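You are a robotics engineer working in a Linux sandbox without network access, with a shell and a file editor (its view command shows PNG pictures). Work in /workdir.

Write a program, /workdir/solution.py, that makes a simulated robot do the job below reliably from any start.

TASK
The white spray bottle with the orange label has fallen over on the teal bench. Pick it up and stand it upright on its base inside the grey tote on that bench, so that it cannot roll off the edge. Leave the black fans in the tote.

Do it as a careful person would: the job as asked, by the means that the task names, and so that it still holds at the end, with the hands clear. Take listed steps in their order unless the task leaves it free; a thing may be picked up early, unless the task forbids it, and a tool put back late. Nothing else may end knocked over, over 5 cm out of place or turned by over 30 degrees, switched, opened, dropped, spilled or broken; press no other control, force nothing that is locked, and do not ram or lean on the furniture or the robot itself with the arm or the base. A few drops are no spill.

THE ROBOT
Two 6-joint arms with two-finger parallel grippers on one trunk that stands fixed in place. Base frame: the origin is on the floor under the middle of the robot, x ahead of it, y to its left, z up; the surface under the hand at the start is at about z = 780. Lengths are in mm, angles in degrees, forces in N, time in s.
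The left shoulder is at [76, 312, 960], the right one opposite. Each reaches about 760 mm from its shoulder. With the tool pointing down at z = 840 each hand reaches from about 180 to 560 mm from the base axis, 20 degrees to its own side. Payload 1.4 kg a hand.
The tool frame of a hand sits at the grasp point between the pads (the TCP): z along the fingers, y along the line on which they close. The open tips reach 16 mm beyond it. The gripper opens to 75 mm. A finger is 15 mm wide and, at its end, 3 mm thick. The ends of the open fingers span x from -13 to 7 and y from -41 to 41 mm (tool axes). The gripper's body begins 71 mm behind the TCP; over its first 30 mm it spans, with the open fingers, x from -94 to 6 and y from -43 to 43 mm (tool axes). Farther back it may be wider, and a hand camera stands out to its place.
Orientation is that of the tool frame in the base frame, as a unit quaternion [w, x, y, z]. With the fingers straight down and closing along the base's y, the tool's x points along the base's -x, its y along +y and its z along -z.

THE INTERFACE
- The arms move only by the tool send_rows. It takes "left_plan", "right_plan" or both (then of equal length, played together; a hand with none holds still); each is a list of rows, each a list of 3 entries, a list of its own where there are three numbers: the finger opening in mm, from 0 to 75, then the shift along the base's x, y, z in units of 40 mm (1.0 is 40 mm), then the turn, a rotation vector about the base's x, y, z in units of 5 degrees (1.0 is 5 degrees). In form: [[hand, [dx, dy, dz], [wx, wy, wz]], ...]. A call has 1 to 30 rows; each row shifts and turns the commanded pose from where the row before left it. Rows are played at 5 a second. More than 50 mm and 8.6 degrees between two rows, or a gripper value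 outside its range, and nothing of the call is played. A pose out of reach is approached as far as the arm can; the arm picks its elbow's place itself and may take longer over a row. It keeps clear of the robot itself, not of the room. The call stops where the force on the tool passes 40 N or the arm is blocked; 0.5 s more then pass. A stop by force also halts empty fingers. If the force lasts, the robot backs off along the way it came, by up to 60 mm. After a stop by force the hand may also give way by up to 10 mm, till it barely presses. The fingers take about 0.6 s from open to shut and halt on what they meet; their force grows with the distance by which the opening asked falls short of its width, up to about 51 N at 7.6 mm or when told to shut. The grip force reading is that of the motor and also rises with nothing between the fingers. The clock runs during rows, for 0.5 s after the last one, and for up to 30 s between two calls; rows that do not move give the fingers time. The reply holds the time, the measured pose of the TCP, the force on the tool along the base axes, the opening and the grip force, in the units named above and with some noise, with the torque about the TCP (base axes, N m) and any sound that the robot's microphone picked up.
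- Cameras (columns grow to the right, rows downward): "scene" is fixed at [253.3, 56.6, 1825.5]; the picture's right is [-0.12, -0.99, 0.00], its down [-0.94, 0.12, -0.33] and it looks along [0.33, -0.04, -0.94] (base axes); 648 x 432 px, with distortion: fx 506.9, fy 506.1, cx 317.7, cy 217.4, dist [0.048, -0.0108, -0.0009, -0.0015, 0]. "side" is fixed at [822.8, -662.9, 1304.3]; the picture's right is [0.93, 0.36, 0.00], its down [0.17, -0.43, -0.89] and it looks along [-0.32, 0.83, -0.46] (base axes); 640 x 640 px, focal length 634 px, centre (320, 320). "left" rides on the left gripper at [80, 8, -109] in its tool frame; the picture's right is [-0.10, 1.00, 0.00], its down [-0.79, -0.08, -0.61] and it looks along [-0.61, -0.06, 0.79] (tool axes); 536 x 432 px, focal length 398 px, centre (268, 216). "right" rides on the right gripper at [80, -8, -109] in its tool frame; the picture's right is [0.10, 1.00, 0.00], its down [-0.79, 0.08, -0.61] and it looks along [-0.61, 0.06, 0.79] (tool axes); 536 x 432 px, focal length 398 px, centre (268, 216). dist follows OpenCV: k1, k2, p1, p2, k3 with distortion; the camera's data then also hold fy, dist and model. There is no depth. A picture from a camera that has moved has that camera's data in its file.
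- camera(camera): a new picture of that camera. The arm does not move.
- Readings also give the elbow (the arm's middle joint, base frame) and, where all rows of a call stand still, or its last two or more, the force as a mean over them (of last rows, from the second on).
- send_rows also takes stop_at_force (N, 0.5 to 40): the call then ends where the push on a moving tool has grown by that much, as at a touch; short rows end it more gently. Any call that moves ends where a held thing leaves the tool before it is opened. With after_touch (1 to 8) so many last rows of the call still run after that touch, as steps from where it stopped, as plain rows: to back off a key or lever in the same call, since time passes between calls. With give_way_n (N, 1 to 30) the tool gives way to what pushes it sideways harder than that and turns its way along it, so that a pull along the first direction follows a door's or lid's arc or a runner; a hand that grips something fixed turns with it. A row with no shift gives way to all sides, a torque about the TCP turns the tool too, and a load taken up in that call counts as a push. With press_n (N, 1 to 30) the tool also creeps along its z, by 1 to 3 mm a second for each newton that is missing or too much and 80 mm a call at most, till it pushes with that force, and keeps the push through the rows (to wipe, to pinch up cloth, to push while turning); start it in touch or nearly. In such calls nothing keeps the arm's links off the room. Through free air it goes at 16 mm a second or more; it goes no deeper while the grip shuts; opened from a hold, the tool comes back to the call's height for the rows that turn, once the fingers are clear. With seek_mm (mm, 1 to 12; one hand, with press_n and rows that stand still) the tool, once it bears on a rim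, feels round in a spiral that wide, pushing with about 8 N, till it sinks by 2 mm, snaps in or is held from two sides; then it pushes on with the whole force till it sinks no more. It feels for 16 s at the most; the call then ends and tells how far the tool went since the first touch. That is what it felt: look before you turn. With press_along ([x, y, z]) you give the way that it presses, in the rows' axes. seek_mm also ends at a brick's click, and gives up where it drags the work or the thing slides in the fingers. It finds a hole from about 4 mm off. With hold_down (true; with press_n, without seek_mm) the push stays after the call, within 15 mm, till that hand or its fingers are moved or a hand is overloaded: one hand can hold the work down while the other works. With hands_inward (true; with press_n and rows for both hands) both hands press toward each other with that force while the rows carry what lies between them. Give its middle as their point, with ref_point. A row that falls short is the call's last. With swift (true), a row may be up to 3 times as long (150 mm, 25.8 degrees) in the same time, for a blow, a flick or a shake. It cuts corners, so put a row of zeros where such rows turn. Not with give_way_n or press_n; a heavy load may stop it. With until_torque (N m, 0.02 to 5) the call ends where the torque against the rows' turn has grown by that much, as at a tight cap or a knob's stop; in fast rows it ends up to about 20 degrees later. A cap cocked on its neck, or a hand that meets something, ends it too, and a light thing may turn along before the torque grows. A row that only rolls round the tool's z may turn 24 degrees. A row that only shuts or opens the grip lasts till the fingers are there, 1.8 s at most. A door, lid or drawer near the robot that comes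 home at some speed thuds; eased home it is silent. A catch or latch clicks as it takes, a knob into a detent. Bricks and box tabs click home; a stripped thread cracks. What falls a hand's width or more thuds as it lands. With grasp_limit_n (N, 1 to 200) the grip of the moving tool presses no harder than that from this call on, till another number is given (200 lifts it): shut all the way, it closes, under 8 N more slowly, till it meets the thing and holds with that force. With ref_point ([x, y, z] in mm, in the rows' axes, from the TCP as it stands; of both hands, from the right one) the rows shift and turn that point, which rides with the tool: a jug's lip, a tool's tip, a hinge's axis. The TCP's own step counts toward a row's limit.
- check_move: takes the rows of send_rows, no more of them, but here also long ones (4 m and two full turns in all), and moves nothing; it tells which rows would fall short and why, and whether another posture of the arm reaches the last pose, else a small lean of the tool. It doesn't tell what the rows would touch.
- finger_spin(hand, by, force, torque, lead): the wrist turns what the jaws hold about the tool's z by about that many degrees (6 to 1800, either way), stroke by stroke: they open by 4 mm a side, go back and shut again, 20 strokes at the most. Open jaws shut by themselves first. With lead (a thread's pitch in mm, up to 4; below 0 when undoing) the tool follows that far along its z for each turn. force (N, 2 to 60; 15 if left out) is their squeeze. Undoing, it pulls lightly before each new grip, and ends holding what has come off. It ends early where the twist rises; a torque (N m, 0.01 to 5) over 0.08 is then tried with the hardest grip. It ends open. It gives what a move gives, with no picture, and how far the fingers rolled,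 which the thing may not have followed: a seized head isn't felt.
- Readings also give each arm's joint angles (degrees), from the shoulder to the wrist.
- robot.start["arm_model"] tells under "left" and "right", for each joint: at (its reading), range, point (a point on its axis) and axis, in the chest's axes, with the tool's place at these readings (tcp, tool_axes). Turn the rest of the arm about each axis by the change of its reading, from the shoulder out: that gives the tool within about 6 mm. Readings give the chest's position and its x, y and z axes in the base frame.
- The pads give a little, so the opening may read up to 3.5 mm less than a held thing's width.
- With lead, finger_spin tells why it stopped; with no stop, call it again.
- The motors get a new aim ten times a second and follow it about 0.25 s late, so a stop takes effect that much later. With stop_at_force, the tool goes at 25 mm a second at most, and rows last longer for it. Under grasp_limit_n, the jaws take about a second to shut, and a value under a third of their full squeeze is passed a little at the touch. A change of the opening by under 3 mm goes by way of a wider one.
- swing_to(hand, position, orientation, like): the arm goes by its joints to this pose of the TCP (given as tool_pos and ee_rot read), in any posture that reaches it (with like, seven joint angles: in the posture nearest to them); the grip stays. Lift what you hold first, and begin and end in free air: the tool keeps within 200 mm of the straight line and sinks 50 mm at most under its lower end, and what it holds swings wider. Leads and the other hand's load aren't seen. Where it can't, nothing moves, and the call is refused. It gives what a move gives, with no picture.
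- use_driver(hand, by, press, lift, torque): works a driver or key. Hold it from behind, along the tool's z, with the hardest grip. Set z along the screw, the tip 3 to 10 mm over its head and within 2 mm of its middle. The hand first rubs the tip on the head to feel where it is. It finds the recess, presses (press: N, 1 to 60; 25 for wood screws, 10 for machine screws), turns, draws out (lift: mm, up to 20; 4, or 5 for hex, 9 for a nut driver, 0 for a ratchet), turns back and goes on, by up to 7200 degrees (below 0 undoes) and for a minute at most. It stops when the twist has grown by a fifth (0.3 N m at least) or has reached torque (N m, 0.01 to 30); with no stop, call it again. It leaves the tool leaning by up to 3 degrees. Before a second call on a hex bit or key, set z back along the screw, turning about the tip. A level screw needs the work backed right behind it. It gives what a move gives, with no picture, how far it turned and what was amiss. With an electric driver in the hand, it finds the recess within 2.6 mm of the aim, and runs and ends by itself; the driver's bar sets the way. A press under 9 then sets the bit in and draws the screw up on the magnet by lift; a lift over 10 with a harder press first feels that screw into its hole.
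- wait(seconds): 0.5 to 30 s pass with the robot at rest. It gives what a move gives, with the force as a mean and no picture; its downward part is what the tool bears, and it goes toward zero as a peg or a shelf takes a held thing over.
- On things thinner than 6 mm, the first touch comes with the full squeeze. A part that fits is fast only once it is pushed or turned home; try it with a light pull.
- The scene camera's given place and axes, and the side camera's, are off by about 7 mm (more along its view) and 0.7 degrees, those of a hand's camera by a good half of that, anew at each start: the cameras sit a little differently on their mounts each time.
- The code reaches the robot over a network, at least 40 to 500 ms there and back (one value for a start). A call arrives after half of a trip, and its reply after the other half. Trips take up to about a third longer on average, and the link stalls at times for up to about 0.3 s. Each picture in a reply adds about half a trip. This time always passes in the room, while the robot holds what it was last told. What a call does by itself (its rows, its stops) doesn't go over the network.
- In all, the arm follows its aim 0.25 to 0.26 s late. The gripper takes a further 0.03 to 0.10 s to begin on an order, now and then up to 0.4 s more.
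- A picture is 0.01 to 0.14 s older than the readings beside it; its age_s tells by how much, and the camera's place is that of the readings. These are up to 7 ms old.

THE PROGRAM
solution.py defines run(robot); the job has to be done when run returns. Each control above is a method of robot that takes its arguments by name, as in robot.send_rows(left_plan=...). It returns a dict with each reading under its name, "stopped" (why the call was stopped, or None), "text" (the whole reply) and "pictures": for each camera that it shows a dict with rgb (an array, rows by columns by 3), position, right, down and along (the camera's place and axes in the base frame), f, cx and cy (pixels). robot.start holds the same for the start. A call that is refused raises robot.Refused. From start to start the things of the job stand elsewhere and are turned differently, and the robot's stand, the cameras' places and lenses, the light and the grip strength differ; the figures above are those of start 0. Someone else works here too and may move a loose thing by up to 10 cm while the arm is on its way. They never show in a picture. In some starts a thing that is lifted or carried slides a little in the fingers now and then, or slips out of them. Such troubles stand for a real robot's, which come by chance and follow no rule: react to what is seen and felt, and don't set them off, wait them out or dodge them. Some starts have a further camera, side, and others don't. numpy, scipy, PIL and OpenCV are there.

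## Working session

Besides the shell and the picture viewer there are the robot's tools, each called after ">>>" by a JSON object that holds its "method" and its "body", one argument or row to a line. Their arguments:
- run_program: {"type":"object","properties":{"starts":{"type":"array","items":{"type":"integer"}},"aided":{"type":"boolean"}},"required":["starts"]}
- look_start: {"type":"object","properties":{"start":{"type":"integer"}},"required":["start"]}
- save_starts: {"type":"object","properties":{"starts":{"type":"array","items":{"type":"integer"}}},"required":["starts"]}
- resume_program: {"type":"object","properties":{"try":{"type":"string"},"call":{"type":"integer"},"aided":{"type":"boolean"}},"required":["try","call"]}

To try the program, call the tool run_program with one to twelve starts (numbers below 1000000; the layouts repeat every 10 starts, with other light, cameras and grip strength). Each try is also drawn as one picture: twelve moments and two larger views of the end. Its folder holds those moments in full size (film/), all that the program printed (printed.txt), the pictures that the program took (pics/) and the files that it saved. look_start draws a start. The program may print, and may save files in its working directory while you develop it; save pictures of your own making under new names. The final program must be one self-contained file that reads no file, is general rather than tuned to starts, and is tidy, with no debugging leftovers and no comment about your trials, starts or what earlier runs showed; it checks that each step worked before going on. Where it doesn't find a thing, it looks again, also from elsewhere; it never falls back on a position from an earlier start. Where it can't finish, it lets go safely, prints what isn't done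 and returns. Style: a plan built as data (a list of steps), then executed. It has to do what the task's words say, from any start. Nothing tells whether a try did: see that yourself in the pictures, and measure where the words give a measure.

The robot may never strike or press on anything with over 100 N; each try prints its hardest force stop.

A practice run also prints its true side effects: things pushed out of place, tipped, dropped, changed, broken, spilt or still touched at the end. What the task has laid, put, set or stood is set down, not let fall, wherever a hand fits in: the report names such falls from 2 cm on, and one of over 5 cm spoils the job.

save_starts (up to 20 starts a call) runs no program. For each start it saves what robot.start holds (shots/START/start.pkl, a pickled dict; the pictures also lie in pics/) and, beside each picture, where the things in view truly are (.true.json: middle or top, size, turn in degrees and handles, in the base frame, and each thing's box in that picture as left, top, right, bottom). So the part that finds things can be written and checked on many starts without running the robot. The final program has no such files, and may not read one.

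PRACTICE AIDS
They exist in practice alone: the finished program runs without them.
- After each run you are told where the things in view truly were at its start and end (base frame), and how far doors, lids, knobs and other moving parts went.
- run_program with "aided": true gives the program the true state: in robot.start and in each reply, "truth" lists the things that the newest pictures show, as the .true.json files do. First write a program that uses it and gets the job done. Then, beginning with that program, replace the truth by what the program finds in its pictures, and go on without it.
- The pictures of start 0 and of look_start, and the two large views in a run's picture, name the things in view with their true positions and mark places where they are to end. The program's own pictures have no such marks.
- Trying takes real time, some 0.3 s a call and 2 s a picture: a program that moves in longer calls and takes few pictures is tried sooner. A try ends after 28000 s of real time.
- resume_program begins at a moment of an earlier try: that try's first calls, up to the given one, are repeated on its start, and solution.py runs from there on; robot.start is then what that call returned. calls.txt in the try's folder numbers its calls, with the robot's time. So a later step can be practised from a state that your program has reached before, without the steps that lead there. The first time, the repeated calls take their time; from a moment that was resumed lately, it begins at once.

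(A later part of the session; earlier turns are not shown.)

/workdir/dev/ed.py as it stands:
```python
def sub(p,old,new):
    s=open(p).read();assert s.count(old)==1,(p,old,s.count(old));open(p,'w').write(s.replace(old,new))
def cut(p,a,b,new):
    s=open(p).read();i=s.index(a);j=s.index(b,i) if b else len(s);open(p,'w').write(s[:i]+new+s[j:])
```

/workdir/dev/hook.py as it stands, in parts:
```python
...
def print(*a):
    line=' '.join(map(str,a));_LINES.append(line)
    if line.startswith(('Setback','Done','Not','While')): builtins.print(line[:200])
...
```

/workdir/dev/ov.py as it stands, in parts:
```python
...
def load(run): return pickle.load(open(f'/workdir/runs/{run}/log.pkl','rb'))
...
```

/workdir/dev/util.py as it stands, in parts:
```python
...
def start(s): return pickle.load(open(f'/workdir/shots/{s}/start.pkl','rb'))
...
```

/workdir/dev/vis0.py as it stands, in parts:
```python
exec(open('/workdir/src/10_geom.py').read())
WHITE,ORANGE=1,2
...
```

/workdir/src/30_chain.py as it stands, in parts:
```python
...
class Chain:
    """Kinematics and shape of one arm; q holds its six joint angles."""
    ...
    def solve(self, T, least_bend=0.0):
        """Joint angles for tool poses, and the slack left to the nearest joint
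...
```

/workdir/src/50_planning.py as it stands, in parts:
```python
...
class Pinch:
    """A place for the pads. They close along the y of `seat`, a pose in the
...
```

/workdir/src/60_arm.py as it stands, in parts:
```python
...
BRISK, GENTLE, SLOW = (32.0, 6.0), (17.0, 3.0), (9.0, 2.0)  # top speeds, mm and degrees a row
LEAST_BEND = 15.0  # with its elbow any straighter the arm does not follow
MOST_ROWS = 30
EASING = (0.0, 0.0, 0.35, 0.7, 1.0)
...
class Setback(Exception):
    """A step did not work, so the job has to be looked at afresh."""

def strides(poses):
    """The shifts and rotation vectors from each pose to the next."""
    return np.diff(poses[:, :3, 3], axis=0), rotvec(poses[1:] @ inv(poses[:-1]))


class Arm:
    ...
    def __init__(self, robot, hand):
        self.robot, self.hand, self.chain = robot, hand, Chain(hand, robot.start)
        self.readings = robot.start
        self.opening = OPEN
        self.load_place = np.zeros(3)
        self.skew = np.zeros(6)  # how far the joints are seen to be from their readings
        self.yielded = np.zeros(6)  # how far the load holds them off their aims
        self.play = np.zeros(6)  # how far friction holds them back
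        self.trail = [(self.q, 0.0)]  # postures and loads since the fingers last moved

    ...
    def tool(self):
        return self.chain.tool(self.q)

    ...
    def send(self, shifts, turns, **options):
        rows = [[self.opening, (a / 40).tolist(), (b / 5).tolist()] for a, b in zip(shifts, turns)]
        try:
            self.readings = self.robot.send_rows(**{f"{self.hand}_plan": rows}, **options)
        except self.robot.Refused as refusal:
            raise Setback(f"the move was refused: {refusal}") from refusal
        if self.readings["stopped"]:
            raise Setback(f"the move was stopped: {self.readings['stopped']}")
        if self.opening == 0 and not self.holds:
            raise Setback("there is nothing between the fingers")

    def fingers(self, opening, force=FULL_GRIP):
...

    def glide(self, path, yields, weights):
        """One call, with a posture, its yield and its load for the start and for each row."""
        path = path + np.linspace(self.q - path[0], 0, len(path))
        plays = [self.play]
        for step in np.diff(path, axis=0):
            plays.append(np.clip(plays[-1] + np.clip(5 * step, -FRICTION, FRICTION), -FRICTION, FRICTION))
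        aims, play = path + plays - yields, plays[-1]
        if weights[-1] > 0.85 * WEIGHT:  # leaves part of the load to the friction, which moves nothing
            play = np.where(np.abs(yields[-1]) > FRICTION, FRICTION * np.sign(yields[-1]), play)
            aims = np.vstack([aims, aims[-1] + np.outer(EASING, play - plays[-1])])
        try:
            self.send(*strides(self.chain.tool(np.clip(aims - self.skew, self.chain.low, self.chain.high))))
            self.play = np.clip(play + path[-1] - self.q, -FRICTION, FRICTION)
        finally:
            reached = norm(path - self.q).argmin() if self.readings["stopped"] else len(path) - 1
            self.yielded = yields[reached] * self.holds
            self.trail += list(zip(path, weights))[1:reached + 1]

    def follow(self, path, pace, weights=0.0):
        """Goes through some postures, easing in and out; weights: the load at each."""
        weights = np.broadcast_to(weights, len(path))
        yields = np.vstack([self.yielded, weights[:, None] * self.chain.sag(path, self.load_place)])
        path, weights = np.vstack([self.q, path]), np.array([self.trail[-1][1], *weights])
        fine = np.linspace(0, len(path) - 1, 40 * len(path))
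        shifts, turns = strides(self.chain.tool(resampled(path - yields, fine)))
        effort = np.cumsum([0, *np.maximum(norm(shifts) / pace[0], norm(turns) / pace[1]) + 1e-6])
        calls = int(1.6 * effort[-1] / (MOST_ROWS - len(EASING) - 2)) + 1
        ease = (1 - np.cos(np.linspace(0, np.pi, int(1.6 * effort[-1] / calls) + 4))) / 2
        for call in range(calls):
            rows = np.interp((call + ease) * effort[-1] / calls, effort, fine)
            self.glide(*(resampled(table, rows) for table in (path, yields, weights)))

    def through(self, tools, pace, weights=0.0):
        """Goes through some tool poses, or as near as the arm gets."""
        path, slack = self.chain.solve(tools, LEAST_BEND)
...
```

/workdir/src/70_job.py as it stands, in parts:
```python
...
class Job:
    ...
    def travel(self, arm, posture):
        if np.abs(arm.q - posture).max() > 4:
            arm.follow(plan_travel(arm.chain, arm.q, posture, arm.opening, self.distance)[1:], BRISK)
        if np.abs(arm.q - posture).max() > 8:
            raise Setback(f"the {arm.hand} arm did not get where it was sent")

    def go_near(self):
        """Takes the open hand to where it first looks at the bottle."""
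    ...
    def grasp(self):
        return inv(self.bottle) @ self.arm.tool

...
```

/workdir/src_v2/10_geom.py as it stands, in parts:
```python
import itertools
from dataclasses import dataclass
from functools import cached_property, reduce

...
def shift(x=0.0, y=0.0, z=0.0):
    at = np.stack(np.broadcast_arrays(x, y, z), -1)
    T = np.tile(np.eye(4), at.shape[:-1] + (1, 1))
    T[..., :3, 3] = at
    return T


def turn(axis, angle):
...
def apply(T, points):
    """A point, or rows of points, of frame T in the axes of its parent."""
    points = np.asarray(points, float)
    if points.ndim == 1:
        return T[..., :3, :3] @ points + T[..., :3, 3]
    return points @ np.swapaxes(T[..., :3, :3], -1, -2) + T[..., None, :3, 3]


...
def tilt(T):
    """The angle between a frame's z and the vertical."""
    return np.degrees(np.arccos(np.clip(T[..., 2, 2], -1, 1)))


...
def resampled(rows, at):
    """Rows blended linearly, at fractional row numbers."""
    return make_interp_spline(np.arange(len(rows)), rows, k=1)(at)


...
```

View /tmp/m.png

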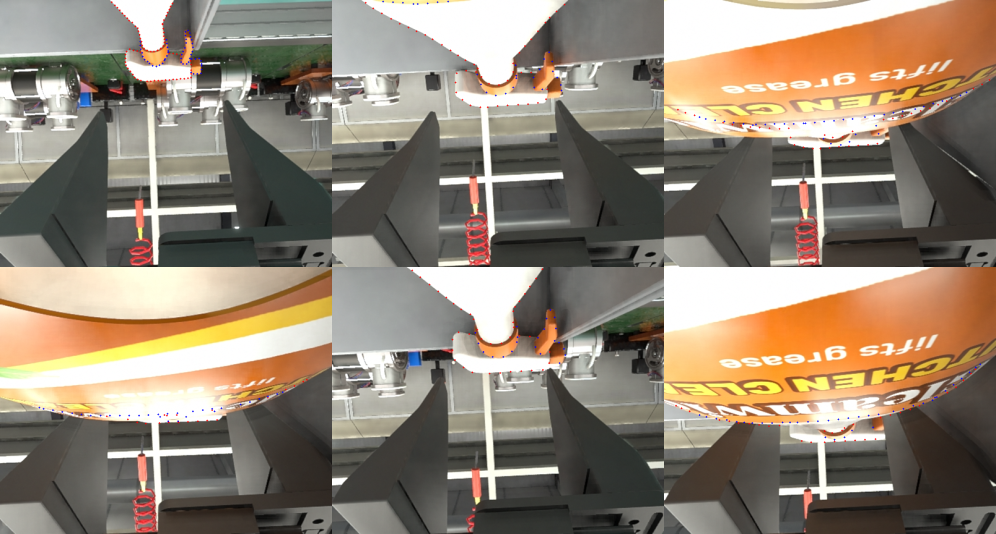

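```bash
cd /workdir/dev; cat > t12.py <<'EOF'
from ov import *
np.set_printoptions(suppress=True,linewidth=220,precision=1)
c=Chain('left',start(7));L=load('014_start7')
for i,z,a in ((3,158,50),(4,158,50),(10,172,55),(11,172,55),(12,172,55),(17,172,55)):
    e=L[i];p=Pinch(shift(z=z)@turn(Z,90),50,75,(0,0,8),28,0)
    mid=np.array([t for t in e['truth'] if t['name']=='spray bottle'][0]['centre'])
    print(i,c.solve(e['fit']@p.grasp(a)),'true mid',mid,'fit mid',apply(e['fit'],[-3.5,0,135]),'elev',90-tilt(e['fit']))
EOF
python3 t12.py; cd ..; cat > /tmp/e.py <<'EOF'
exec(open('dev/ed.py').read())
p='src/60_arm.py'
cut(p,'    def glide(','    def follow(','''    def glide(self, path, yields, weights):
        """One call, with a posture, its yield and its load for the start and for each row."""
        path = path + np.linspace(self.q - path[0], 0, len(path))
        plays = [self.play]
        for step in np.diff(path, axis=0):
            plays.append(np.clip(plays[-1] + np.clip(5 * step, -FRICTION, FRICTION), -FRICTION, FRICTION))
        aims, play = path + plays - yields - self.skew, plays[-1]
        if self.aim is not None:  # a small error of the model is made up for, a larger one is a touch
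            error, most = self.aim - aims[0], 0.8 + 0.2 * np.abs(yields[-1])
            aims = aims + np.linspace(error, np.clip(error, -most, most), len(aims))
        if weights[-1] > 0.85 * WEIGHT:  # leaves part of the load to the friction, which moves nothing
            play = np.where(np.abs(yields[-1]) > FRICTION, FRICTION * np.sign(yields[-1]), play)
            aims = np.vstack([aims, aims[-1] + np.outer(EASING, play - plays[-1])])
        aims[1:] = np.clip(aims[1:], self.chain.low + [0, 0, 12, 0, 0, 0], self.chain.high)
        try:
            self.send(*strides(self.chain.tool(aims)))
        except Stopped as stop:
            row = min(stop.row, len(path)) - 1
            self.yielded = np.clip(self.q - path[row], *np.sort([np.zeros(6), yields[row]], 0)) * self.holds
            self.trail += list(zip(path, weights))[1:row + 1]
            raise
        self.aim, self.yielded = aims[-1] if self.in_step else None, yields[-1]
        self.play = np.clip(play + path[-1] - self.q, -FRICTION, FRICTION)
        self.trail += list(zip(path, weights))[1:]

''')
sub(p,'''def strides(poses):''','''class Stopped(Setback):
    """The robot ended a call early, in some row."""

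    def __init__(self, why):
        super().__init__(f"the move was {why}")
        row = re.search(r"row (\\d+)", why)
        self.row = int(row[1]) if row else MOST_ROWS


def strides(poses):''')
sub(p,'''        if self.readings["stopped"]:
            raise Setback(f"the move was stopped: {self.readings['stopped']}")
        if self.opening == 0 and not self.holds:
            raise Setback("there is nothing between the fingers")
''','''        if self.readings["stopped"]:
            self.aim, self.in_step = None, False
            raise Stopped(str(self.readings["stopped"]))
''')
sub(p,'''        self.trail = [(self.q, 0.0)]  # postures''','''        self.aim = self.q  # the joint angles last commanded, where they are known
        self.in_step = True  # not so after a stop, till the arm is known to be free
        self.trail = [(self.q, 0.0)]  # postures''')
sub(p,'''            self.glide(*(resampled(table, rows) for table in (path, yields, weights)))
''','''            self.glide(*(resampled(table, rows) for table in (path, yields, weights)))
            if self.opening == 0 and not self.holds:
                raise Setback("there is nothing between the fingers")
''')
sub(p,"LEAST_BEND = 15.0 ","LEAST_BEND = 17.0 ")
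sub('src/10_geom.py',"import itertools\n","import itertools\nimport re\n")
p='src/70_job.py'
sub(p,'''            raise Setback(f"the {arm.hand} arm did not get where it was sent")
''','''            raise Setback(f"the {arm.hand} arm did not get where it was sent")
        arm.in_step = True
''')
EOF
python3 /tmp/e.py; for s in 5 1 0; do sed -e 's/ lag .*model/ model/; s/ lag .*//' runs/014_start$s/dev.txt | grep -v "sight" | sed -n '/pinch it/,$p' | cut -c1-215; echo =====; done | grep -v "fingers\|Step"
```

```text
3 (array([ 12.1,  70.1,  41. ,   5.4, 105. ,   8.1]), np.float64(14.550461639393632)) true mid [754. 185. 868.] fit mid [748.5 189.7 860.3] elev 24.46317836314283
4 (array([ 11.9,  81.2,  18.6,  11.8, 106.2,   6.7]), np.float64(0.4597773473185498)) true mid [754. 185. 868.] fit mid [774.8 190.7 876.1] elev 29.23173157815804
10 (array([ 11.8,  80.1,  13.8,  27. , 103.6,   7.1]), np.float64(-4.981407748731499)) true mid [723. 185. 862.] fit mid [739.6 189.5 871. ] elev 25.10186894574977
11 (array([ 12. ,  80.6,  13.8,  25.6, 105.6,   8.4]), np.float64(-6.696690596827921)) true mid [723. 185. 862.] fit mid [744.5 189.9 869.2] elev 26.214156158663975
12 (array([ 12.2,  80.7,  13.8,  25.8, 104.7,   7.5]), np.float64(-4.494615750134699)) true mid [723. 185. 862.] fit mid [741.1 186.3 867.9] elev 25.83054850614039
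17 (array([ 12.2,  79.9,  13.8,  27.7, 105.7,   6.9]), np.float64(-3.9067082280853356)) true mid [718. 188. 862.] fit mid [735.9 191.4 871.5] elev 24.824067457968056
     move l t=68.8 n=9 w=8.0 at [ 619.  147. 1050.] err [-3.1  0.1 -1. ] [-0.1  0.5 -0.3] dq [ 0.  -0.6  0.7  0.4 -0.4  0.2] gap 23.9 model [ 3.3  2.5  7.3 -2.2] q [ 26.  31.  73.  14. 133.  20.]
     move l t=71.9 n=8 w=8.0 at [ 620.  146. 1073.] err [-2.2 -0.6 -5.1] [ 0.3  0.8 -0.1] dq [0.1 0.  0.5 0.5 0.  0.1] gap 23.9 model [ 3.3  2.5  7.3 -2.2] q [ 26.  32.  66.  20. 134.  20.]
     observe [616. 157. 820.] up [ 1.  0. 57.] yaw 24 skew [0.4 0.8 3.8] offs [[-3.0, 3.0, -7.0], [2.0, 1.0, -9.0]] fans 3 tote [ 782. -106.] | err head [ 6.  7. -4.] base [ 5.  5. -4.] rot [-0.3  0.2  2.1] true til
   way 1.81 left seat [ -2.   0. 253.] az 0 ang 110.0->110.0 end [480. 140. 780.] up [ 0.  0. 57.] yaw 25 top 829 lean 0 0s
     move l t=78.0 n=8 w=8.0 at [ 472.  134. 1067.] err [ -1.8  -0.6 -11.8] [ 0.7  1.7 -0.2] dq [ 0.1  0.7  0.7  0.8 -0.4  0.5] gap 23.9 model [ 2.5  2.2  5.3 -3.7] q [ 38.   8.  97.  26. 147.  34.]
     move l t=80.6 n=1 w=8.0 at [ 474.  136. 1070.] err [-0.6  1.8 -8.2] [0.9 1.3 0.1] dq [-0.2  0.6  0.4  0.7 -0.2  0.1] gap 23.9 model [ 2.5  2.2  5.3 -3.7] q [ 38.   8.  96.  26. 147.  33.]
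     move l t=83.0 n=1 w=8.0 at [ 474.  134. 1071.] err [-0.8 -0.5 -7.6] [ 1.1  1.3 -0.3] dq [ 0.1  0.7  0.2  0.5 -0.1 -0.3] gap 23.9 model [ 2.5  2.2  5.3 -3.7] q [ 39.   8.  96.  25. 148.  33.]
     observe [469. 146. 820.] up [ 2. -1. 57.] yaw 25 skew [1.4 1.  4.4] offs [[-4.0, 5.0, -8.0], [3.0, 1.0, -9.0]] fans 3 tote [ 779. -106.] | err head [ 4.  9. -4.] base [ 2. 11. -4.] rot [0.7 0.5 2.4] true tilt 1
     move l t=86.6 n=8 w=8.0 at [ 474.  143. 1068.] err [ -1.4   1.8 -10.4] [1.3 1.2 0.1] dq [ 0.   0.5  1.2 -0.2  0.3 -0.3] gap 23.9 model [ 2.5  2.3  5.6 -3.5] q [ 37.   7.  99.  22. 146.  31.]
     move l t=89.0 n=1 w=8.0 at [ 474.  143. 1068.] err [ -1.7   2.5 -10.6] [ 1.1  1.7 -0. ] dq [-0.2  0.5  0.8  0.8 -0.3 -0. ] gap 23.9 model [ 2.5  2.3  5.6 -3.5] q [ 37.   7.  99.  23. 146.  31.]
     move l t=91.4 n=1 w=8.0 at [ 474.  141. 1070.] err [-1.5  0.1 -8.5] [ 0.8  1.2 -0.3] dq [ 0.1  0.4  0.8  0.1 -0.2 -0.2] gap 23.9 model [ 2.5  2.3  5.6 -3.5] q [ 37.   7.  99.  22. 146.  31.]
     observe [477. 148. 822.] up [ 1. -1. 57.] yaw 23 skew [0.7 0.6 3.8] offs [[-3.0, 3.0, -7.0], [5.0, -1.0, -9.0]] fans 3 tote [ 783. -107.] | err head [ 6.  7. -4.] base [ 4.  8. -4.] rot [0.3 0.6 2.1] true tilt 
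     move l t=94.9 n=8 w=8.0 at [ 476.  140. 1069.] err [-2.5  1.1 -9.4] [ 0.6  1.5 -0.4] dq [-0.1  0.1  1.   0.5 -0.7  0.1] gap 23.9 model [ 2.5  2.3  5.6 -3.5] q [ 37.   7.  98.  23. 145.  31.]
     move l t=97.3 n=1 w=8.0 at [ 476.  138. 1070.] err [-2.8 -1.  -8.1] [ 0.6  1.5 -0.7] dq [ 0.2  0.2  0.6  0.8 -0.7  0. ] gap 23.9 model [ 2.5  2.3  5.6 -3.5] q [ 37.   7.  98.  23. 145.  31.]
     move l t=99.9 n=1 w=8.0 at [ 477.  139. 1071.] err [-2.   0.5 -7.6] [ 0.7  1.3 -0.3] dq [ 0.   0.2  0.7  0.5 -0.4 -0.1] gap 23.9 model [ 2.5  2.3  5.6 -3.5] q [ 37.   7.  98.  23. 146.  31.]
     observe [477. 149. 821.] up [ 1. -1. 57.] yaw 24 skew [0.6 0.6 3.6] offs [[-3.0, 3.0, -7.0], [6.0, 0.0, -8.0]] fans 3 tote [ 781. -106.] | err head [ 6. 10. -4.] base [ 5. 10. -4.] rot [0.1 0.3 2.2] true tilt 1
     move l t=103.5 n=8 w=8.0 at [ 471.  136. 1052.] err [-3.2  0.3 -9.6] [ 0.5  1.8 -0.2] dq [ 0.   0.4  0.3  1.6 -0.6  0.8] gap 23.9 model [ 2.4  2.2  5.4 -3.7] q [ 38.   8. 101.  22. 147.  33.]
     move l t=105.9 n=1 w=8.0 at [ 474.  137. 1056.] err [-0.4  1.1 -5.7] [ 1.   1.3 -0.4] dq [-0.2  0.5  0.1  0.6 -0.5 -0.6] gap 23.9 model [ 2.4  2.2  5.4 -3.7] q [ 38.   8. 101.  21. 147.  32.]
     move l t=108.3 n=1 w=8.0 at [ 473.  136. 1055.] err [-1.6  0.2 -6.7] [ 0.6  1.2 -0.2] dq [ 0.   0.4  0.2  0.8 -0.4  0.2] gap 23.9 model [ 2.4  2.2  5.4 -3.7] q [ 38.   8. 101.  21. 147.  33.]
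     move l t=112.5 n=2 w=0.0 at [ 474.  135. 1024.] err [-0.7 -1.  -3.1] [ 1.1  0.7 -0.7] dq [ 0.2  0.3  0.2 -0.3 -0.2 -1.2] gap 23.9
     observe [476. 144. 775.] up [ 1. -1. 57.] yaw 25 skew [0.6 0.8 4.4] offs [[-3.0, 3.0, -7.0], [7.0, -1.0, -10.0]] fans 3 tote [ 781. -105.] | err head [ 8.  8. -5.] base [ 6.  8. -5.] rot [0.1 0.3 2.3] true tilt
     move l t=118.9 n=8 w=0.0 at [ 382.   91. 1079.] err [ 1.1 -1.1 -0.9] [0.1 0.7 0.1] dq [-0.2  0.8 -1.1  1.  -0.5  0.3] gap 74.6
     move l t=131.7 n=2 w=0.0 at [ 310.  475. 1144.] err [ 0.4  0.4 -3.5] [-0.1  0.5  0. ] dq [ 0.1  0.1  0.6 -0.2  0.3 -0. ] gap 74.6
   look True scene tote (array([ 788., -110.]), -0.1, [[840.0, -108.0], [855.0, -231.0], [858.0, 12.0]]) bottle [478. 141. 780.] up [ 0.  0. 57.] yaw 22 | err head [ 8.  6. -0.] base [ 8.  6. -0.] rot [-0.1  0.1 -0.
   way 1.08 right seat [ -2.   0. 253.] az 0 ang 90.0->90.0 end [ 724. -168.  784.] up [ 0.  0. 57.] yaw 60 top 945 lean 10 1s
     move r t=152.8 n=2 w=0.0 at [ 371.   99. 1023.] err [ 0.4  0.3 -5. ] [-0.5  0.5 -0.1] dq [-0.   0.5 -0.1  0.5  0.   0.3] gap 75.1
     move r t=156.4 n=3 w=0.0 at [ 420.  109. 1027.] err [ 0.5 -0.2 -3.4] [-0.2 -0.  -0. ] dq [-0.1  0.4  0.3 -0.6 -0.  -0.1] gap 75.1
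     move r t=158.8 n=3 w=0.0 at [ 468.  126. 1028.] err [ 0.8 -1.1 -3.1] [-0.4  0.1 -0.2] dq [-0.1  0.2  0.2 -0.2  0.1 -0.2] gap 75.1
     move r t=160.4 n=1 w=0.0 at [ 466.  128. 1028.] err [-0.1  1.2  0.2] [ 0.1 -0.   0.4] dq [-0.   0.1 -0.1 -0.1 -0.4  0. ] gap 75.1
     skew [1.1 2.3 0.2] offs [[-7.0, -11.0, -0.0], [-7.0, -11.0, -0.0]] miss [ 1.1  0.1 -0.3]
     move r t=175.3 n=9 w=8.0 at [ 471.  127. 1048.] err [-2.7  1.6 -4.7] [-1.   1.2  1.1] dq [ 0.2  0.6 -1.1  2.6 -0.9 -0.6] gap 23.6 model [3.3 2.3 6.5 0.1] q [ 31.  39.  80. -26.  25.  -1.]
     move r t=180.6 n=8 w=8.0 at [ 474.  125. 1184.] err [-0.4 -0.  -7.2] [-1.   1.   0.3] dq [ 0.   0.4 -0.3  1.9 -0.3 -0.7] gap 23.6 model [3.3 2.3 6.4 0.3] q [31. 40. 45. 10. 26. -3.]
     observe [468. 111. 917.] up [ 0.  3. 57.] yaw 95 skew [ 8.9  3.  -6.9] offs [[-4.0, -26.0, -20.0], [1.0, -29.0, -21.0]] fans 3 tote [ 776. -138.] | err head [  2. -22. -16.] base [  2. -23. -16.] rot [-0.2 -0. 
     move r t=184.7 n=8 w=8.0 at [ 473.  124. 1177.] err [ -0.3   3.  -15.5] [-1.1  1.8  0.7] dq [ 0.2  0.8  1.1  0.5 -0.4 -0.2] gap 23.6 model [3.3 2.3 6.6 1.1] q [32. 40. 42. 21. 32. -9.]
     move r t=187.3 n=1 w=8.0 at [ 475.  123. 1181.] err [  1.1   1.8 -12. ] [-0.8  1.4  0.1] dq [ 0.1  0.4  1.4 -0.3 -0.1  0.1] gap 23.6 model [3.3 2.3 6.6 1.1] q [32. 39. 42. 20. 32. -8.]
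     move r t=190.0 n=1 w=8.0 at [ 474.  121. 1182.] err [  0.7  -0.2 -10. ] [-0.9  1.4  0.1] dq [-0.1  0.3  0.7  0.8 -0.2 -0.1] gap 23.6 model [3.3 2.3 6.6 1.1] q [32. 39. 42. 21. 32. -8.]
   way 0.89 right seat [ -2.   0. 253.] az 0 ang 90.0->90.0 end [ 712. -131.  784.] up [ 0.  0. 57.] yaw 60 top 945 lean 10 16s
     move r t=201.0 n=8 w=8.0 at [ 671. -145. 1180.] err [-1.2  2.3 -8.2] [-0.1  1.6  0.9] dq [ 0.1  0.3  0.2  1.1 -0.7  0.1] gap 23.6 model [ 3.7  2.6  8.4 -1. ] q [ 1. 45. 46. -8. 31.  1.]
     move r t=203.4 n=1 w=8.0 at [ 673. -146. 1180.] err [ 0.1  0.5 -8.9] [-0.1  1.2  0.6] dq [-0.   0.3  0.7  0.1 -0.6  0. ] gap 23.6 model [ 3.7  2.6  8.4 -1. ] q [ 1. 45. 46. -8. 31.  1.]
     move r t=205.8 n=1 w=8.0 at [ 672. -145. 1179.] err [-0.1  2.  -9.4] [0.  1.4 0.7] dq [ 0.1  0.3  0.7  0.2 -0.5  0.2] gap 23.6 model [ 3.7  2.6  8.4 -1. ] q [ 1. 45. 46. -8. 31.  1.]
     observe [ 710. -129.  939.] up [-9. -3. 57.] yaw 60 skew [ 7.4  3.7 -6.2] offs [[-2.0, -25.0, -18.0], [2.0, -26.0, -19.0]] fans 3 tote [ 778. -135.] | err head [  2. -20. -16.] base [  4. -25. -16.] rot [-0.8 -
     move r t=211.6 n=8 w=8.0 at [ 716. -133. 1056.] err [-0.   0.4 -6.9] [-0.1  1.3 -0. ] dq [ 0.1  0.5 -0.3  1.2  0.1 -0.1] gap 23.6 model [3.8 2.5 7.  0.5] q [ 2. 62. 35. -1. 32. -3.]
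     move r t=214.0 n=1 w=8.0 at [ 716. -136. 1050.] err [  0.8  -1.9 -13.5] [-0.2  2.  -0.4] dq [-0.1  0.4  0.9  0.7  0.3 -0.1] gap 23.6 model [3.8 2.5 7.  0.5] q [ 2. 62. 36. -1. 32. -3.]
     move r t=216.7 n=1 w=8.0 at [ 717. -134. 1055.] err [ 1.   0.1 -8.2] [ 0.1  1.4 -0.2] dq [ 0.   0.8 -0.3  0.7  0.2  0.3] gap 23.6 model [3.8 2.5 7.  0.5] q [ 2. 62. 35. -2. 32. -3.]
     move r t=222.1 n=2 w=0.0 at [ 717. -133. 1014.] err [  0.7   1.  -15.3] [-0.3  2.  -0. ] dq [ 0.1  1.3 -0.5  1.5  0.2 -0.3] gap 23.6
     observe [ 709. -128.  770.] up [ 2. -0. 57.] yaw 60 skew [ 6.4  4.4 -5.1] offs [[-8.0, -25.0, -13.0], [0.0, -28.0, -17.0]] fans 3 tote [ 774. -134.] | err head [ -0. -19. -15.] base [ -2. -22. -15.] rot [-0.7  
     move r t=228.3 n=8 w=0.0 at [ 666. -229. 1049.] err [ 1.6 -0.8 -1.5] [ 0.4 -0.1 -0.5] dq [-0.   0.2  0.6 -2.   0.4  1.3] gap 74.5
     move r t=236.3 n=1 w=0.0 at [ 306. -473. 1148.] err [-2.9  2.   0.3] [0.1 0.1 0. ] dq [ 0.  -0.5  0.2  0.4  0.  -0. ] gap 74.5
   look True scene tote (array([ 786., -109.]), -0.2, [[856.0, 13.0], [856.0, -230.0], [847.0, -107.0]]) bottle [ 717. -103.  784.] up [ 0.  0. 57.] yaw 63 | mid err [7. 4. 0.] 9s
Done: the bottle stands upright in the tote.
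=====
     move l t=68.0 n=15 w=0.0 at [ 441.  203. 1053.] err [ 7.6 -2.5  6. ] [-0.4 -1.5  0.5] dq [ 0.3  0.7 -1.  -1.2  0.7  0.4] gap 23.9
     observe [448. 201. 783.] up [-2. -0. 57.] yaw -6 skew [-0.8  1.9  1.6] offs [[-15.0, 7.0, 7.0], [-6.0, 0.0, 4.0]] fans 3 tote [724.  46.] | err head [-9.  2.  2.] base [-9.  4.  2.] rot [ 0.5 -0.  -0.1] true ti
     move l t=75.9 n=8 w=0.0 at [ 365.  206. 1156.] err [ 7.5 -3.7  8.5] [-1.3 -2.3 -0.4] dq [-0.3  0.1 -0.4 -2.4 -0.8 -0.2] gap 75.0
     move l t=80.2 n=1 w=0.0 at [ 311.  474. 1148.] err [ 1.7 -0.9  0.5] [-0.4  0.2  0.2] dq [ 0.3  0.7 -0.9  0.7  0.1  0.5] gap 75.0
   look True scene tote (array([733.,  38.]), -0.1, [[788.0, 37.0], [800.0, 154.0], [797.0, -86.0]]) bottle [461. 192. 780.] up [-0. -0. 57.] yaw -6 | err head [ 6. -6. -0.] base [ 3. -6. -0.] rot [0.1 0.5 0.2] true
   way 1.05 left seat [ -2.   0. 253.] az 0 ang 100.0->100.0 end [677. 109. 784.] up [ 0.  0. 57.] yaw 30 top 945 lean 10 4s
     move l t=99.5 n=2 w=0.0 at [ 347.  203. 1052.] err [0.1 0.1 3.8] [-0.2 -0.4  0.3] dq [ 0.2 -0.1 -0.4  0.1  0.5  0.1] gap 75.0
     move l t=103.6 n=3 w=0.0 at [ 388.  207. 1028.] err [ 0.6  0.5 -3.8] [0.1 0.2 0.4] dq [ 0.1  0.6  0.5 -0.9  0.4  0.1] gap 75.0
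     move l t=106.4 n=3 w=0.0 at [ 442.  200. 1026.] err [ 2.  -1.5  1.5] [-0.1 -0.4 -0.3] dq [ 0.   0.5 -0.3 -0.6 -0.2 -0.1] gap 75.0
     move l t=108.6 n=1 w=0.0 at [ 441.  202. 1025.] err [0.2 0.7 0.8] [ 0.1 -0.1  0. ] dq [-0.1 -0.1 -0.   0.  -0.1 -0.1] gap 75.0
     skew [0.2 1.3 1.2] offs [[-14.0, 8.0, -6.0], [-14.0, 8.0, -6.0]] miss [-0.1  0.3  0.6]
     move l t=121.1 n=9 w=8.0 at [ 442.  199. 1048.] err [ 0.8  0.1 -0.3] [0.5 0.2 0.2] dq [-0.   0.4 -0.3 -0.   0.3 -0.4] gap 23.9 model [ 2.1  2.2  5.6 -2.9] q [ 36.  -4. 123.  -3. 156.  24.]
     move l t=127.0 n=8 w=8.0 at [ 444.  199. 1192.] err [ 1.8  0.8 -1.6] [0.5 0.3 0.3] dq [-0.2  0.4 -0.  -0.3  0.2 -0.4] gap 23.9 model [ 2.1  2.2  5.6 -2.9] q [ 36.  -3.  90.  29. 156.  23.]
     observe [443. 217. 945.] up [ 1. -3. 57.] yaw 33 skew [0.3 2.7 0.1] offs [[-16.0, 13.0, -5.0], [-12.0, 6.0, -4.0]] fans 3 tote [714.  51.] | err head [-9.  1. -4.] base [-14.   7.  -4.] rot [1.5 1.  1.5] true t
   way 0.70 left seat [ -2.   0. 253.] az 0 ang 100.0->100.0 end [658.  89. 784.] up [ 0.  0. 57.] yaw 30 top 945 lean 10 0s
     move l t=135.3 n=8 w=8.0 at [ 610.  104. 1190.] err [-0.7  1.6  1. ] [0.7 0.6 0.6] dq [ 0.   0.6 -1.5  1.4  0.6 -0.4] gap 23.9 model [ 3.5  2.5  8.1 -0.9] q [ 34.  37.  48.  14. 154.  15.]
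     observe [666.  79. 949.] up [-11.   6.  56.] yaw 32 skew [0.5 2.4 3.4] offs [[-15.0, 10.0, -5.0], [-4.0, 1.0, -2.0]] fans 3 tote [716.  49.] | err head [-7.  2. -3.] base [-0. -4. -2.] rot [-2.  -1.3  2.2] true
     move l t=140.0 n=8 w=8.0 at [ 614.   97. 1176.] err [  2.3  -2.6 -11.9] [ 0.9  1.3 -0.4] dq [ 0.   0.6  0.9 -0.1 -0.3 -0.2] gap 23.9 model [ 3.5  2.5  8.1 -1. ] q [ 34.  38.  48.  14. 152.  15.]
     move l t=142.8 n=1 w=8.0 at [ 614.   98. 1178.] err [  2.2  -1.9 -10.6] [ 0.7  1.2 -0.5] dq [-0.   0.5  0.8  0.2 -0.5  0.1] gap 23.9 model [ 3.5  2.5  8.1 -1. ] q [ 34.  38.  48.  14. 152.  15.]
     move l t=145.4 n=1 w=8.0 at [ 613.   97. 1179.] err [ 1.  -2.8 -8.8] [ 0.7  1.2 -0.4] dq [ 0.1  0.6  0.1  0.8 -0.2  0.1] gap 23.9 model [ 3.5  2.5  8.1 -1. ] q [ 34.  38.  47.  15. 152.  15.]
     observe [652.  93. 934.] up [-8.  2. 57.] yaw 30 skew [0.6 3.2 2.7] offs [[-16.0, 12.0, -5.0], [-7.0, 2.0, -3.0]] fans 3 tote [716.  52.] | err head [-9.  3. -4.] base [-7. -1. -4.] rot [-1.3 -0.4  2.3] true ti
     move l t=150.1 n=8 w=8.0 at [ 616.  100. 1174.] err [  3.2  -3.3 -15.2] [ 1.   1.6 -0.4] dq [ 0.   0.9  1.  -0.  -0.3 -0. ] gap 23.9 model [ 3.5  2.5  8.2 -1. ] q [ 34.  37.  49.  13. 152.  15.]
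     move l t=152.9 n=1 w=8.0 at [ 617.  101. 1176.] err [  3.6  -1.5 -12.9] [ 1.   1.4 -0.2] dq [-0.1  0.8  0.8 -0.2 -0.3 -0.4] gap 23.9 model [ 3.5  2.5  8.2 -1. ] q [ 33.  37.  49.  13. 152.  15.]
     move l t=155.7 n=1 w=8.0 at [ 615.   99. 1176.] err [  2.   -3.8 -13.4] [ 1.1  1.8 -0.6] dq [ 0.1  0.8  0.5  0.7 -0.4 -0. ] gap 23.9 model [ 3.5  2.5  8.2 -1. ] q [ 34.  37.  49.  14. 152.  15.]
     observe [653.  93. 929.] up [-7.  2. 57.] yaw 30 skew [0.7 3.7 2.7] offs [[-17.0, 14.0, -5.0], [-8.0, 3.0, -3.0]] fans 3 tote [714.  53.] | err head [-11.   5.  -4.] base [-9.  0. -4.] rot [-1.4 -0.5  2.7] true
     move l t=162.5 n=8 w=8.0 at [ 653.   88. 1056.] err [ 1.2 -1.2 -9. ] [ 1.1  1.7 -0.3] dq [ 0.   1.6 -1.9  2.1 -0.3 -0.2] gap 23.9 model [ 3.6  2.4  6.5 -2.2] q [ 32.  51.  45.  17. 150.  19.]
     move l t=165.1 n=1 w=8.0 at [ 654.   89. 1043.] err [  1.6  -0.1 -22.5] [ 1.1  2.3 -0.3] dq [-0.2  1.4  0.9  0.4 -0.6  0.2] gap 23.9 model [ 3.6  2.4  6.5 -2.2] q [ 32.  51.  48.  15. 150.  19.]
     move l t=168.5 n=1 w=8.0 at [ 653.   87. 1045.] err [  0.7  -2.7 -20.1] [ 1.2  2.3 -0.7] dq [ 0.1  1.4  0.5  0.6 -0.6 -0.1] gap 23.9 model [ 3.6  2.4  6.5 -2.2] q [ 32.  51.  47.  15. 150.  19.]
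     move l t=173.6 n=2 w=0.0 at [ 654.   91. 1028.] err [ 2.9  0.1 -2.7] [-0.1 -0.5  0.4] dq [-0.1  0.9 -0.6 -0.8  0.3 -0. ] gap 23.9
     observe [660.  93. 779.] up [ 0. -0. 57.] yaw 30 skew [0.6 3.4 1.8] offs [[-16.0, 13.0, -5.0], [-11.0, 7.0, -5.0]] fans 3 tote [714.  52.] | err head [-10.   4.  -5.] base [-12.   5.  -5.] rot [0.2 0.5 2.3] tru
     move l t=181.3 n=8 w=0.0 at [ 561.   36. 1063.] err [ 1.6 -0.8 -7. ] [ 1.1  1.4 -0. ] dq [-0.1  1.5 -1.8  2.2 -0.2  0.2] gap 75.2
     move l t=192.5 n=2 w=0.0 at [ 307.  476. 1150.] err [-2.8  1.6  2. ] [0.5 0.1 0.2] dq [-0.3 -0.2 -0.2  0.3  0.3 -0.4] gap 75.2
   look True scene tote (array([733.,  38.]), -0.1, [[785.0, 34.0], [797.0, -86.0], [797.0, 157.0]]) bottle [674.  83. 784.] up [ 0. -0. 57.] yaw 28 | mid err [ 4. -5.  0.] 9s
Done: the bottle stands upright in the tote.
=====
     move l t=53.1 n=9 w=8.0 at [ 525.   96. 1102.] err [ 3.6 -4.8 51. ] [-7.  -8.4 -3.2] dq [-0.4 -3.5 -0.8 -6.  -3.6  0.7] gap 0.0 model [0. 0. 0. 0.] q [ 41.  17. 111. -51. 152.  -2.]
Setback: the move was stopped: stopped in row 19 (left hand): the held thing left the tool; the commanded pose is now the measured one
     move l t=58.1 n=8 w=0.0 at [ 424.   56. 1116.] err [0.8 0.7 0.8] [-0.4 -0.5 -0.7] dq [-0.2 -0.5  0.6  0.4 -0.9  1.1] gap 75.0
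     move l t=67.3 n=2 w=0.0 at [ 308.  476. 1151.] err [-1.5  0.6  3.6] [ 0.1 -0.1  0. ] dq [-0.3  0.1 -1.   0.7 -0.2 -0.3] gap 75.0
   look True scene tote (array([765.,   5.]), -0.1, [[817.0, 7.0], [829.0, -119.0], [833.0, 124.0]]) bottle [509. 110. 780.] up [ 0.  0. 57.] yaw 13 | err head [2. 5. 0.] base [2. 6. 0.] rot [ 0.  -0.1  0. ] true ti
   way 1.23 right seat [ -2.   0. 249.] az 0 ang 90.0->90.0 end [701. -93. 784.] up [ 0.  0. 57.] yaw 60 top 943 lean 6 1s
     move r t=88.1 n=2 w=0.0 at [ 396.   87. 1020.] err [-0.4  1.9 -3.7] [-0.1  0.6 -0. ] dq [ 0.1  0.5 -0.4  0.8  0.1  0.8] gap 75.1
     move r t=91.6 n=3 w=0.0 at [451.  88. 995.] err [ 0.9 -2.7 -3.5] [-1.1  0.1 -0.2] dq [-0.2  0.2  0.3 -0.   0.  -0.7] gap 75.1
     move r t=94.1 n=3 w=0.0 at [ 505.  101. 1000.] err [ 1.8 -0.3 -1.7] [-0.2 -0.1 -0.3] dq [-0.1  0.5 -0.3 -0.2  0.2 -0.2] gap 75.1
     move r t=95.8 n=1 w=0.0 at [ 508.  104. 1004.] err [ 2.2  1.1 -5.8] [-0.2  0.3  0.1] dq [-0.2  0.9 -0.4 -0.1 -0.3  0.1] gap 75.1
     move r t=97.2 n=1 w=0.0 at [ 506.  104. 1011.] err [-0.5  0.7  1.2] [ 0.1 -0.   0.3] dq [ 0.  -0.2  0.   0.1 -0.2  0.1] gap 75.1
     skew [-1.5 -1.  -0.2] offs [[0.0, -6.0, -13.0], [0.0, -6.0, -13.0]] miss [2.1 0.  1.3]
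     move r t=111.3 n=9 w=8.0 at [ 507.   98. 1051.] err [-0.6 -0.8 14.7] [1.2 0.9 0.7] dq [-0.3 -0.5 -1.4 -0.1 -1.   2.7] gap 24.0 model [ 3.4  2.4  7.5 -0. ] q [ 28.  37.  86. -35.  33.   3.]
     move r t=113.9 n=1 w=8.0 at [ 507.   99. 1038.] err [-0.6 -0.   2.3] [0.1 0.2 0.4] dq [-0.1 -0.  -0.4  0.4 -0.5  0.3] gap 24.0 model [ 3.4  2.4  7.5 -0. ] q [ 28.  37.  87. -35.  34.   1.]
     move r t=117.4 n=8 w=8.0 at [ 500.   91. 1224.] err [-7.2 -7.8 37.4] [  6.7 -12.5  -0.9] dq [ -0.2  -5.2   9.2 -18.1   0.7  -0.1] gap 0.0 model [ 0.  0.  0. -0.] q [ 28.  29.  67. -21.  34.   1.]
Setback: the move was stopped: stopped in row 13 (right hand): the held thing left the tool; the commanded pose is now the measured one
     move r t=122.5 n=8 w=0.0 at [ 489.  -21. 1243.] err [-0.6 -4.   9.7] [ 0.7 -1.1 -0.3] dq [-0.5 -0.3 -0.6 -1.4 -0.   1.1] gap 74.6
     move r t=131.7 n=1 w=0.0 at [ 307. -477. 1157.] err [-2.3 -2.8  9.2] [-1.2 -0.4  0.1] dq [-0.4  0.1 -2.   0.9  0.2 -0.9] gap 74.6
   look True scene tote (array([766.,   5.]), -0.4, [[818.0, 6.0], [830.0, 126.0], [829.0, -120.0]]) bottle [506. 103. 780.] up [-0. -0. 57.] yaw 85 | mid err [3. 4. 0.] 9s
   way 1.41 right seat [ -2.   0. 253.] az 0 ang 90.0->90.0 end [701. -93. 784.] up [ 0.  0. 57.] yaw 60 top 943 lean 6 1s
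     move r t=151.0 n=1 w=0.0 at [ 495.  -11. 1028.] err [-0.1  1.  -0.4] [0.2 0.1 0.1] dq [ 0.1  0.3 -0.  -0.8 -0.1  0.6] gap 74.6
     move r t=154.4 n=3 w=0.0 at [ 514.   37. 1016.] err [-1.6  0.6  0.8] [-0.1 -0.3  0.2] dq [ 0.1 -0.3  0.2  0.2 -0.1 -0.4] gap 74.6
     move r t=156.7 n=3 w=0.0 at [ 519.   90. 1022.] err [0.  0.6 0.8] [-0.1  0.3  0. ] dq [ 0.1 -0.  -0.3  0.6  0.1  0.1] gap 74.6
     skew [-5.4 -1.5  0.9] offs [[12.0, -6.0, -1.0], [12.0, -6.0, -1.0]] miss [ 0.7 -0.6 -0.1]
     move r t=163.4 n=9 w=8.0 at [ 520.   92. 1045.] err [ 1.3 -0.2 -7.1] [-0.7  0.7 -0.5] dq [ 0.   0.3  0.2  0.8  0.6 -0.5] gap 23.9 model [ 3.4  2.4  7.3 -0.1] q [ 27.  39.  83. -31.  33.   1.]
     move r t=168.5 n=8 w=8.0 at [ 518.   92. 1191.] err [-0.8 -1.3 -0.2] [-0.2  0.3 -0.2] dq [-0.1 -0.4  0.4  0.4  0.1 -0.1] gap 23.9 model [ 3.4  2.5  7.3 -0. ] q [27. 37. 51.  2. 32.  0.]
     observe [517.  86. 932.] up [ 1.  1. 57.] yaw 84 skew [-1.2 -0.5 -2.2] offs [[15.0, -12.0, -10.0], [20.0, -12.0, -5.0]] fans 3 tote [774.  -8.] | err head [17. -8. -9.] base [17. -9. -9.] rot [-0.3 -0.  -0.2] t
   way 1.27 right seat [ -2.   0. 253.] az 0 ang 90.0->90.0 end [ 719. -107.  784.] up [ 0.  0. 57.] yaw 61 top 945 lean 10 0s
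     move r t=178.6 n=8 w=8.0 at [ 672. -120. 1186.] err [-2.  -0.  -2.2] [-0.   0.7  0.4] dq [-0.1 -0.3  0.7  0.1 -0.5  0.2] gap 23.9 model [ 3.8  2.7  8.8 -1.2] q [  4.  46.  46. -12.  33.   2.]
     observe [ 716. -107.  939.] up [-9. -3. 57.] yaw 61 skew [-1.9 -0.2 -1.7] offs [[21.0, -12.0, -12.0], [22.0, -7.0, -7.0]] fans 3 tote [779.  -8.] | err head [ 19.  -7. -10.] base [ 20.  -9. -10.] rot [-0.4 -0. 
     move r t=184.4 n=8 w=8.0 at [ 719. -108. 1061.] err [ 1.   0.4 -8.3] [-0.1  1.4 -0.1] dq [ 0.   0.9 -0.8  1.2  0.1  0. ] gap 23.9 model [3.9 2.5 7.7 0.1] q [ 5. 63. 35. -5. 35. -1.]
     move r t=186.8 n=1 w=8.0 at [ 720. -109. 1056.] err [  1.6  -0.6 -13.1] [-0.1  2.   0.2] dq [-0.1  1.8 -1.8  1.9 -0.3  0.1] gap 23.9 model [3.9 2.5 7.7 0.1] q [ 5. 63. 34. -4. 35. -1.]
     move r t=189.6 n=1 w=8.0 at [ 718. -107. 1050.] err [ -0.1   0.7 -18.9] [-0.5  2.4 -0. ] dq [ 0.1  0.6  1.4  0.9  0.1 -0.5] gap 23.9 model [3.9 2.5 7.7 0.1] q [ 5. 62. 37. -5. 35. -1.]
     move r t=194.4 n=2 w=0.0 at [ 719. -108. 1028.] err [ 0.1 -0.5 -7.6] [ 0.1  2.1 -0. ] dq [-0.1  0.8 -0.9  2.  -0.   0.4] gap 23.9
     observe [ 715. -105.  774.] up [ 2. -0. 57.] yaw 60 skew [-2.3 -0.4 -1.6] offs [[18.0, -11.0, -15.0], [19.0, -5.0, -8.0]] fans 3 tote [774.  -7.] | err head [ 17.  -5. -11.] base [ 17.  -6. -11.] rot [-0.2  0.1
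     move r t=200.4 n=8 w=0.0 at [ 668. -201. 1043.] err [  3.5   1.8 -12.4] [ 0.1  1.  -0.1] dq [ 0.2  1.5 -0.4 -0.1  0.3  0. ] gap 74.6
     move r t=208.4 n=1 w=0.0 at [ 307. -476. 1149.] err [-2.7 -1.   1.3] [ 0.1  0.1 -0.6] dq [-0.4 -0.  -0.4  0.6  0.1  0.1] gap 74.6
   look True scene tote (array([765.,   5.]), -0.1, [[817.0, 7.0], [833.0, 124.0], [832.0, -113.0]]) bottle [698. -95. 784.] up [ 0.  0. 57.] yaw 60 | mid err [0. 4. 0.] 9s
Done: the bottle stands upright in the tote.
=====
```

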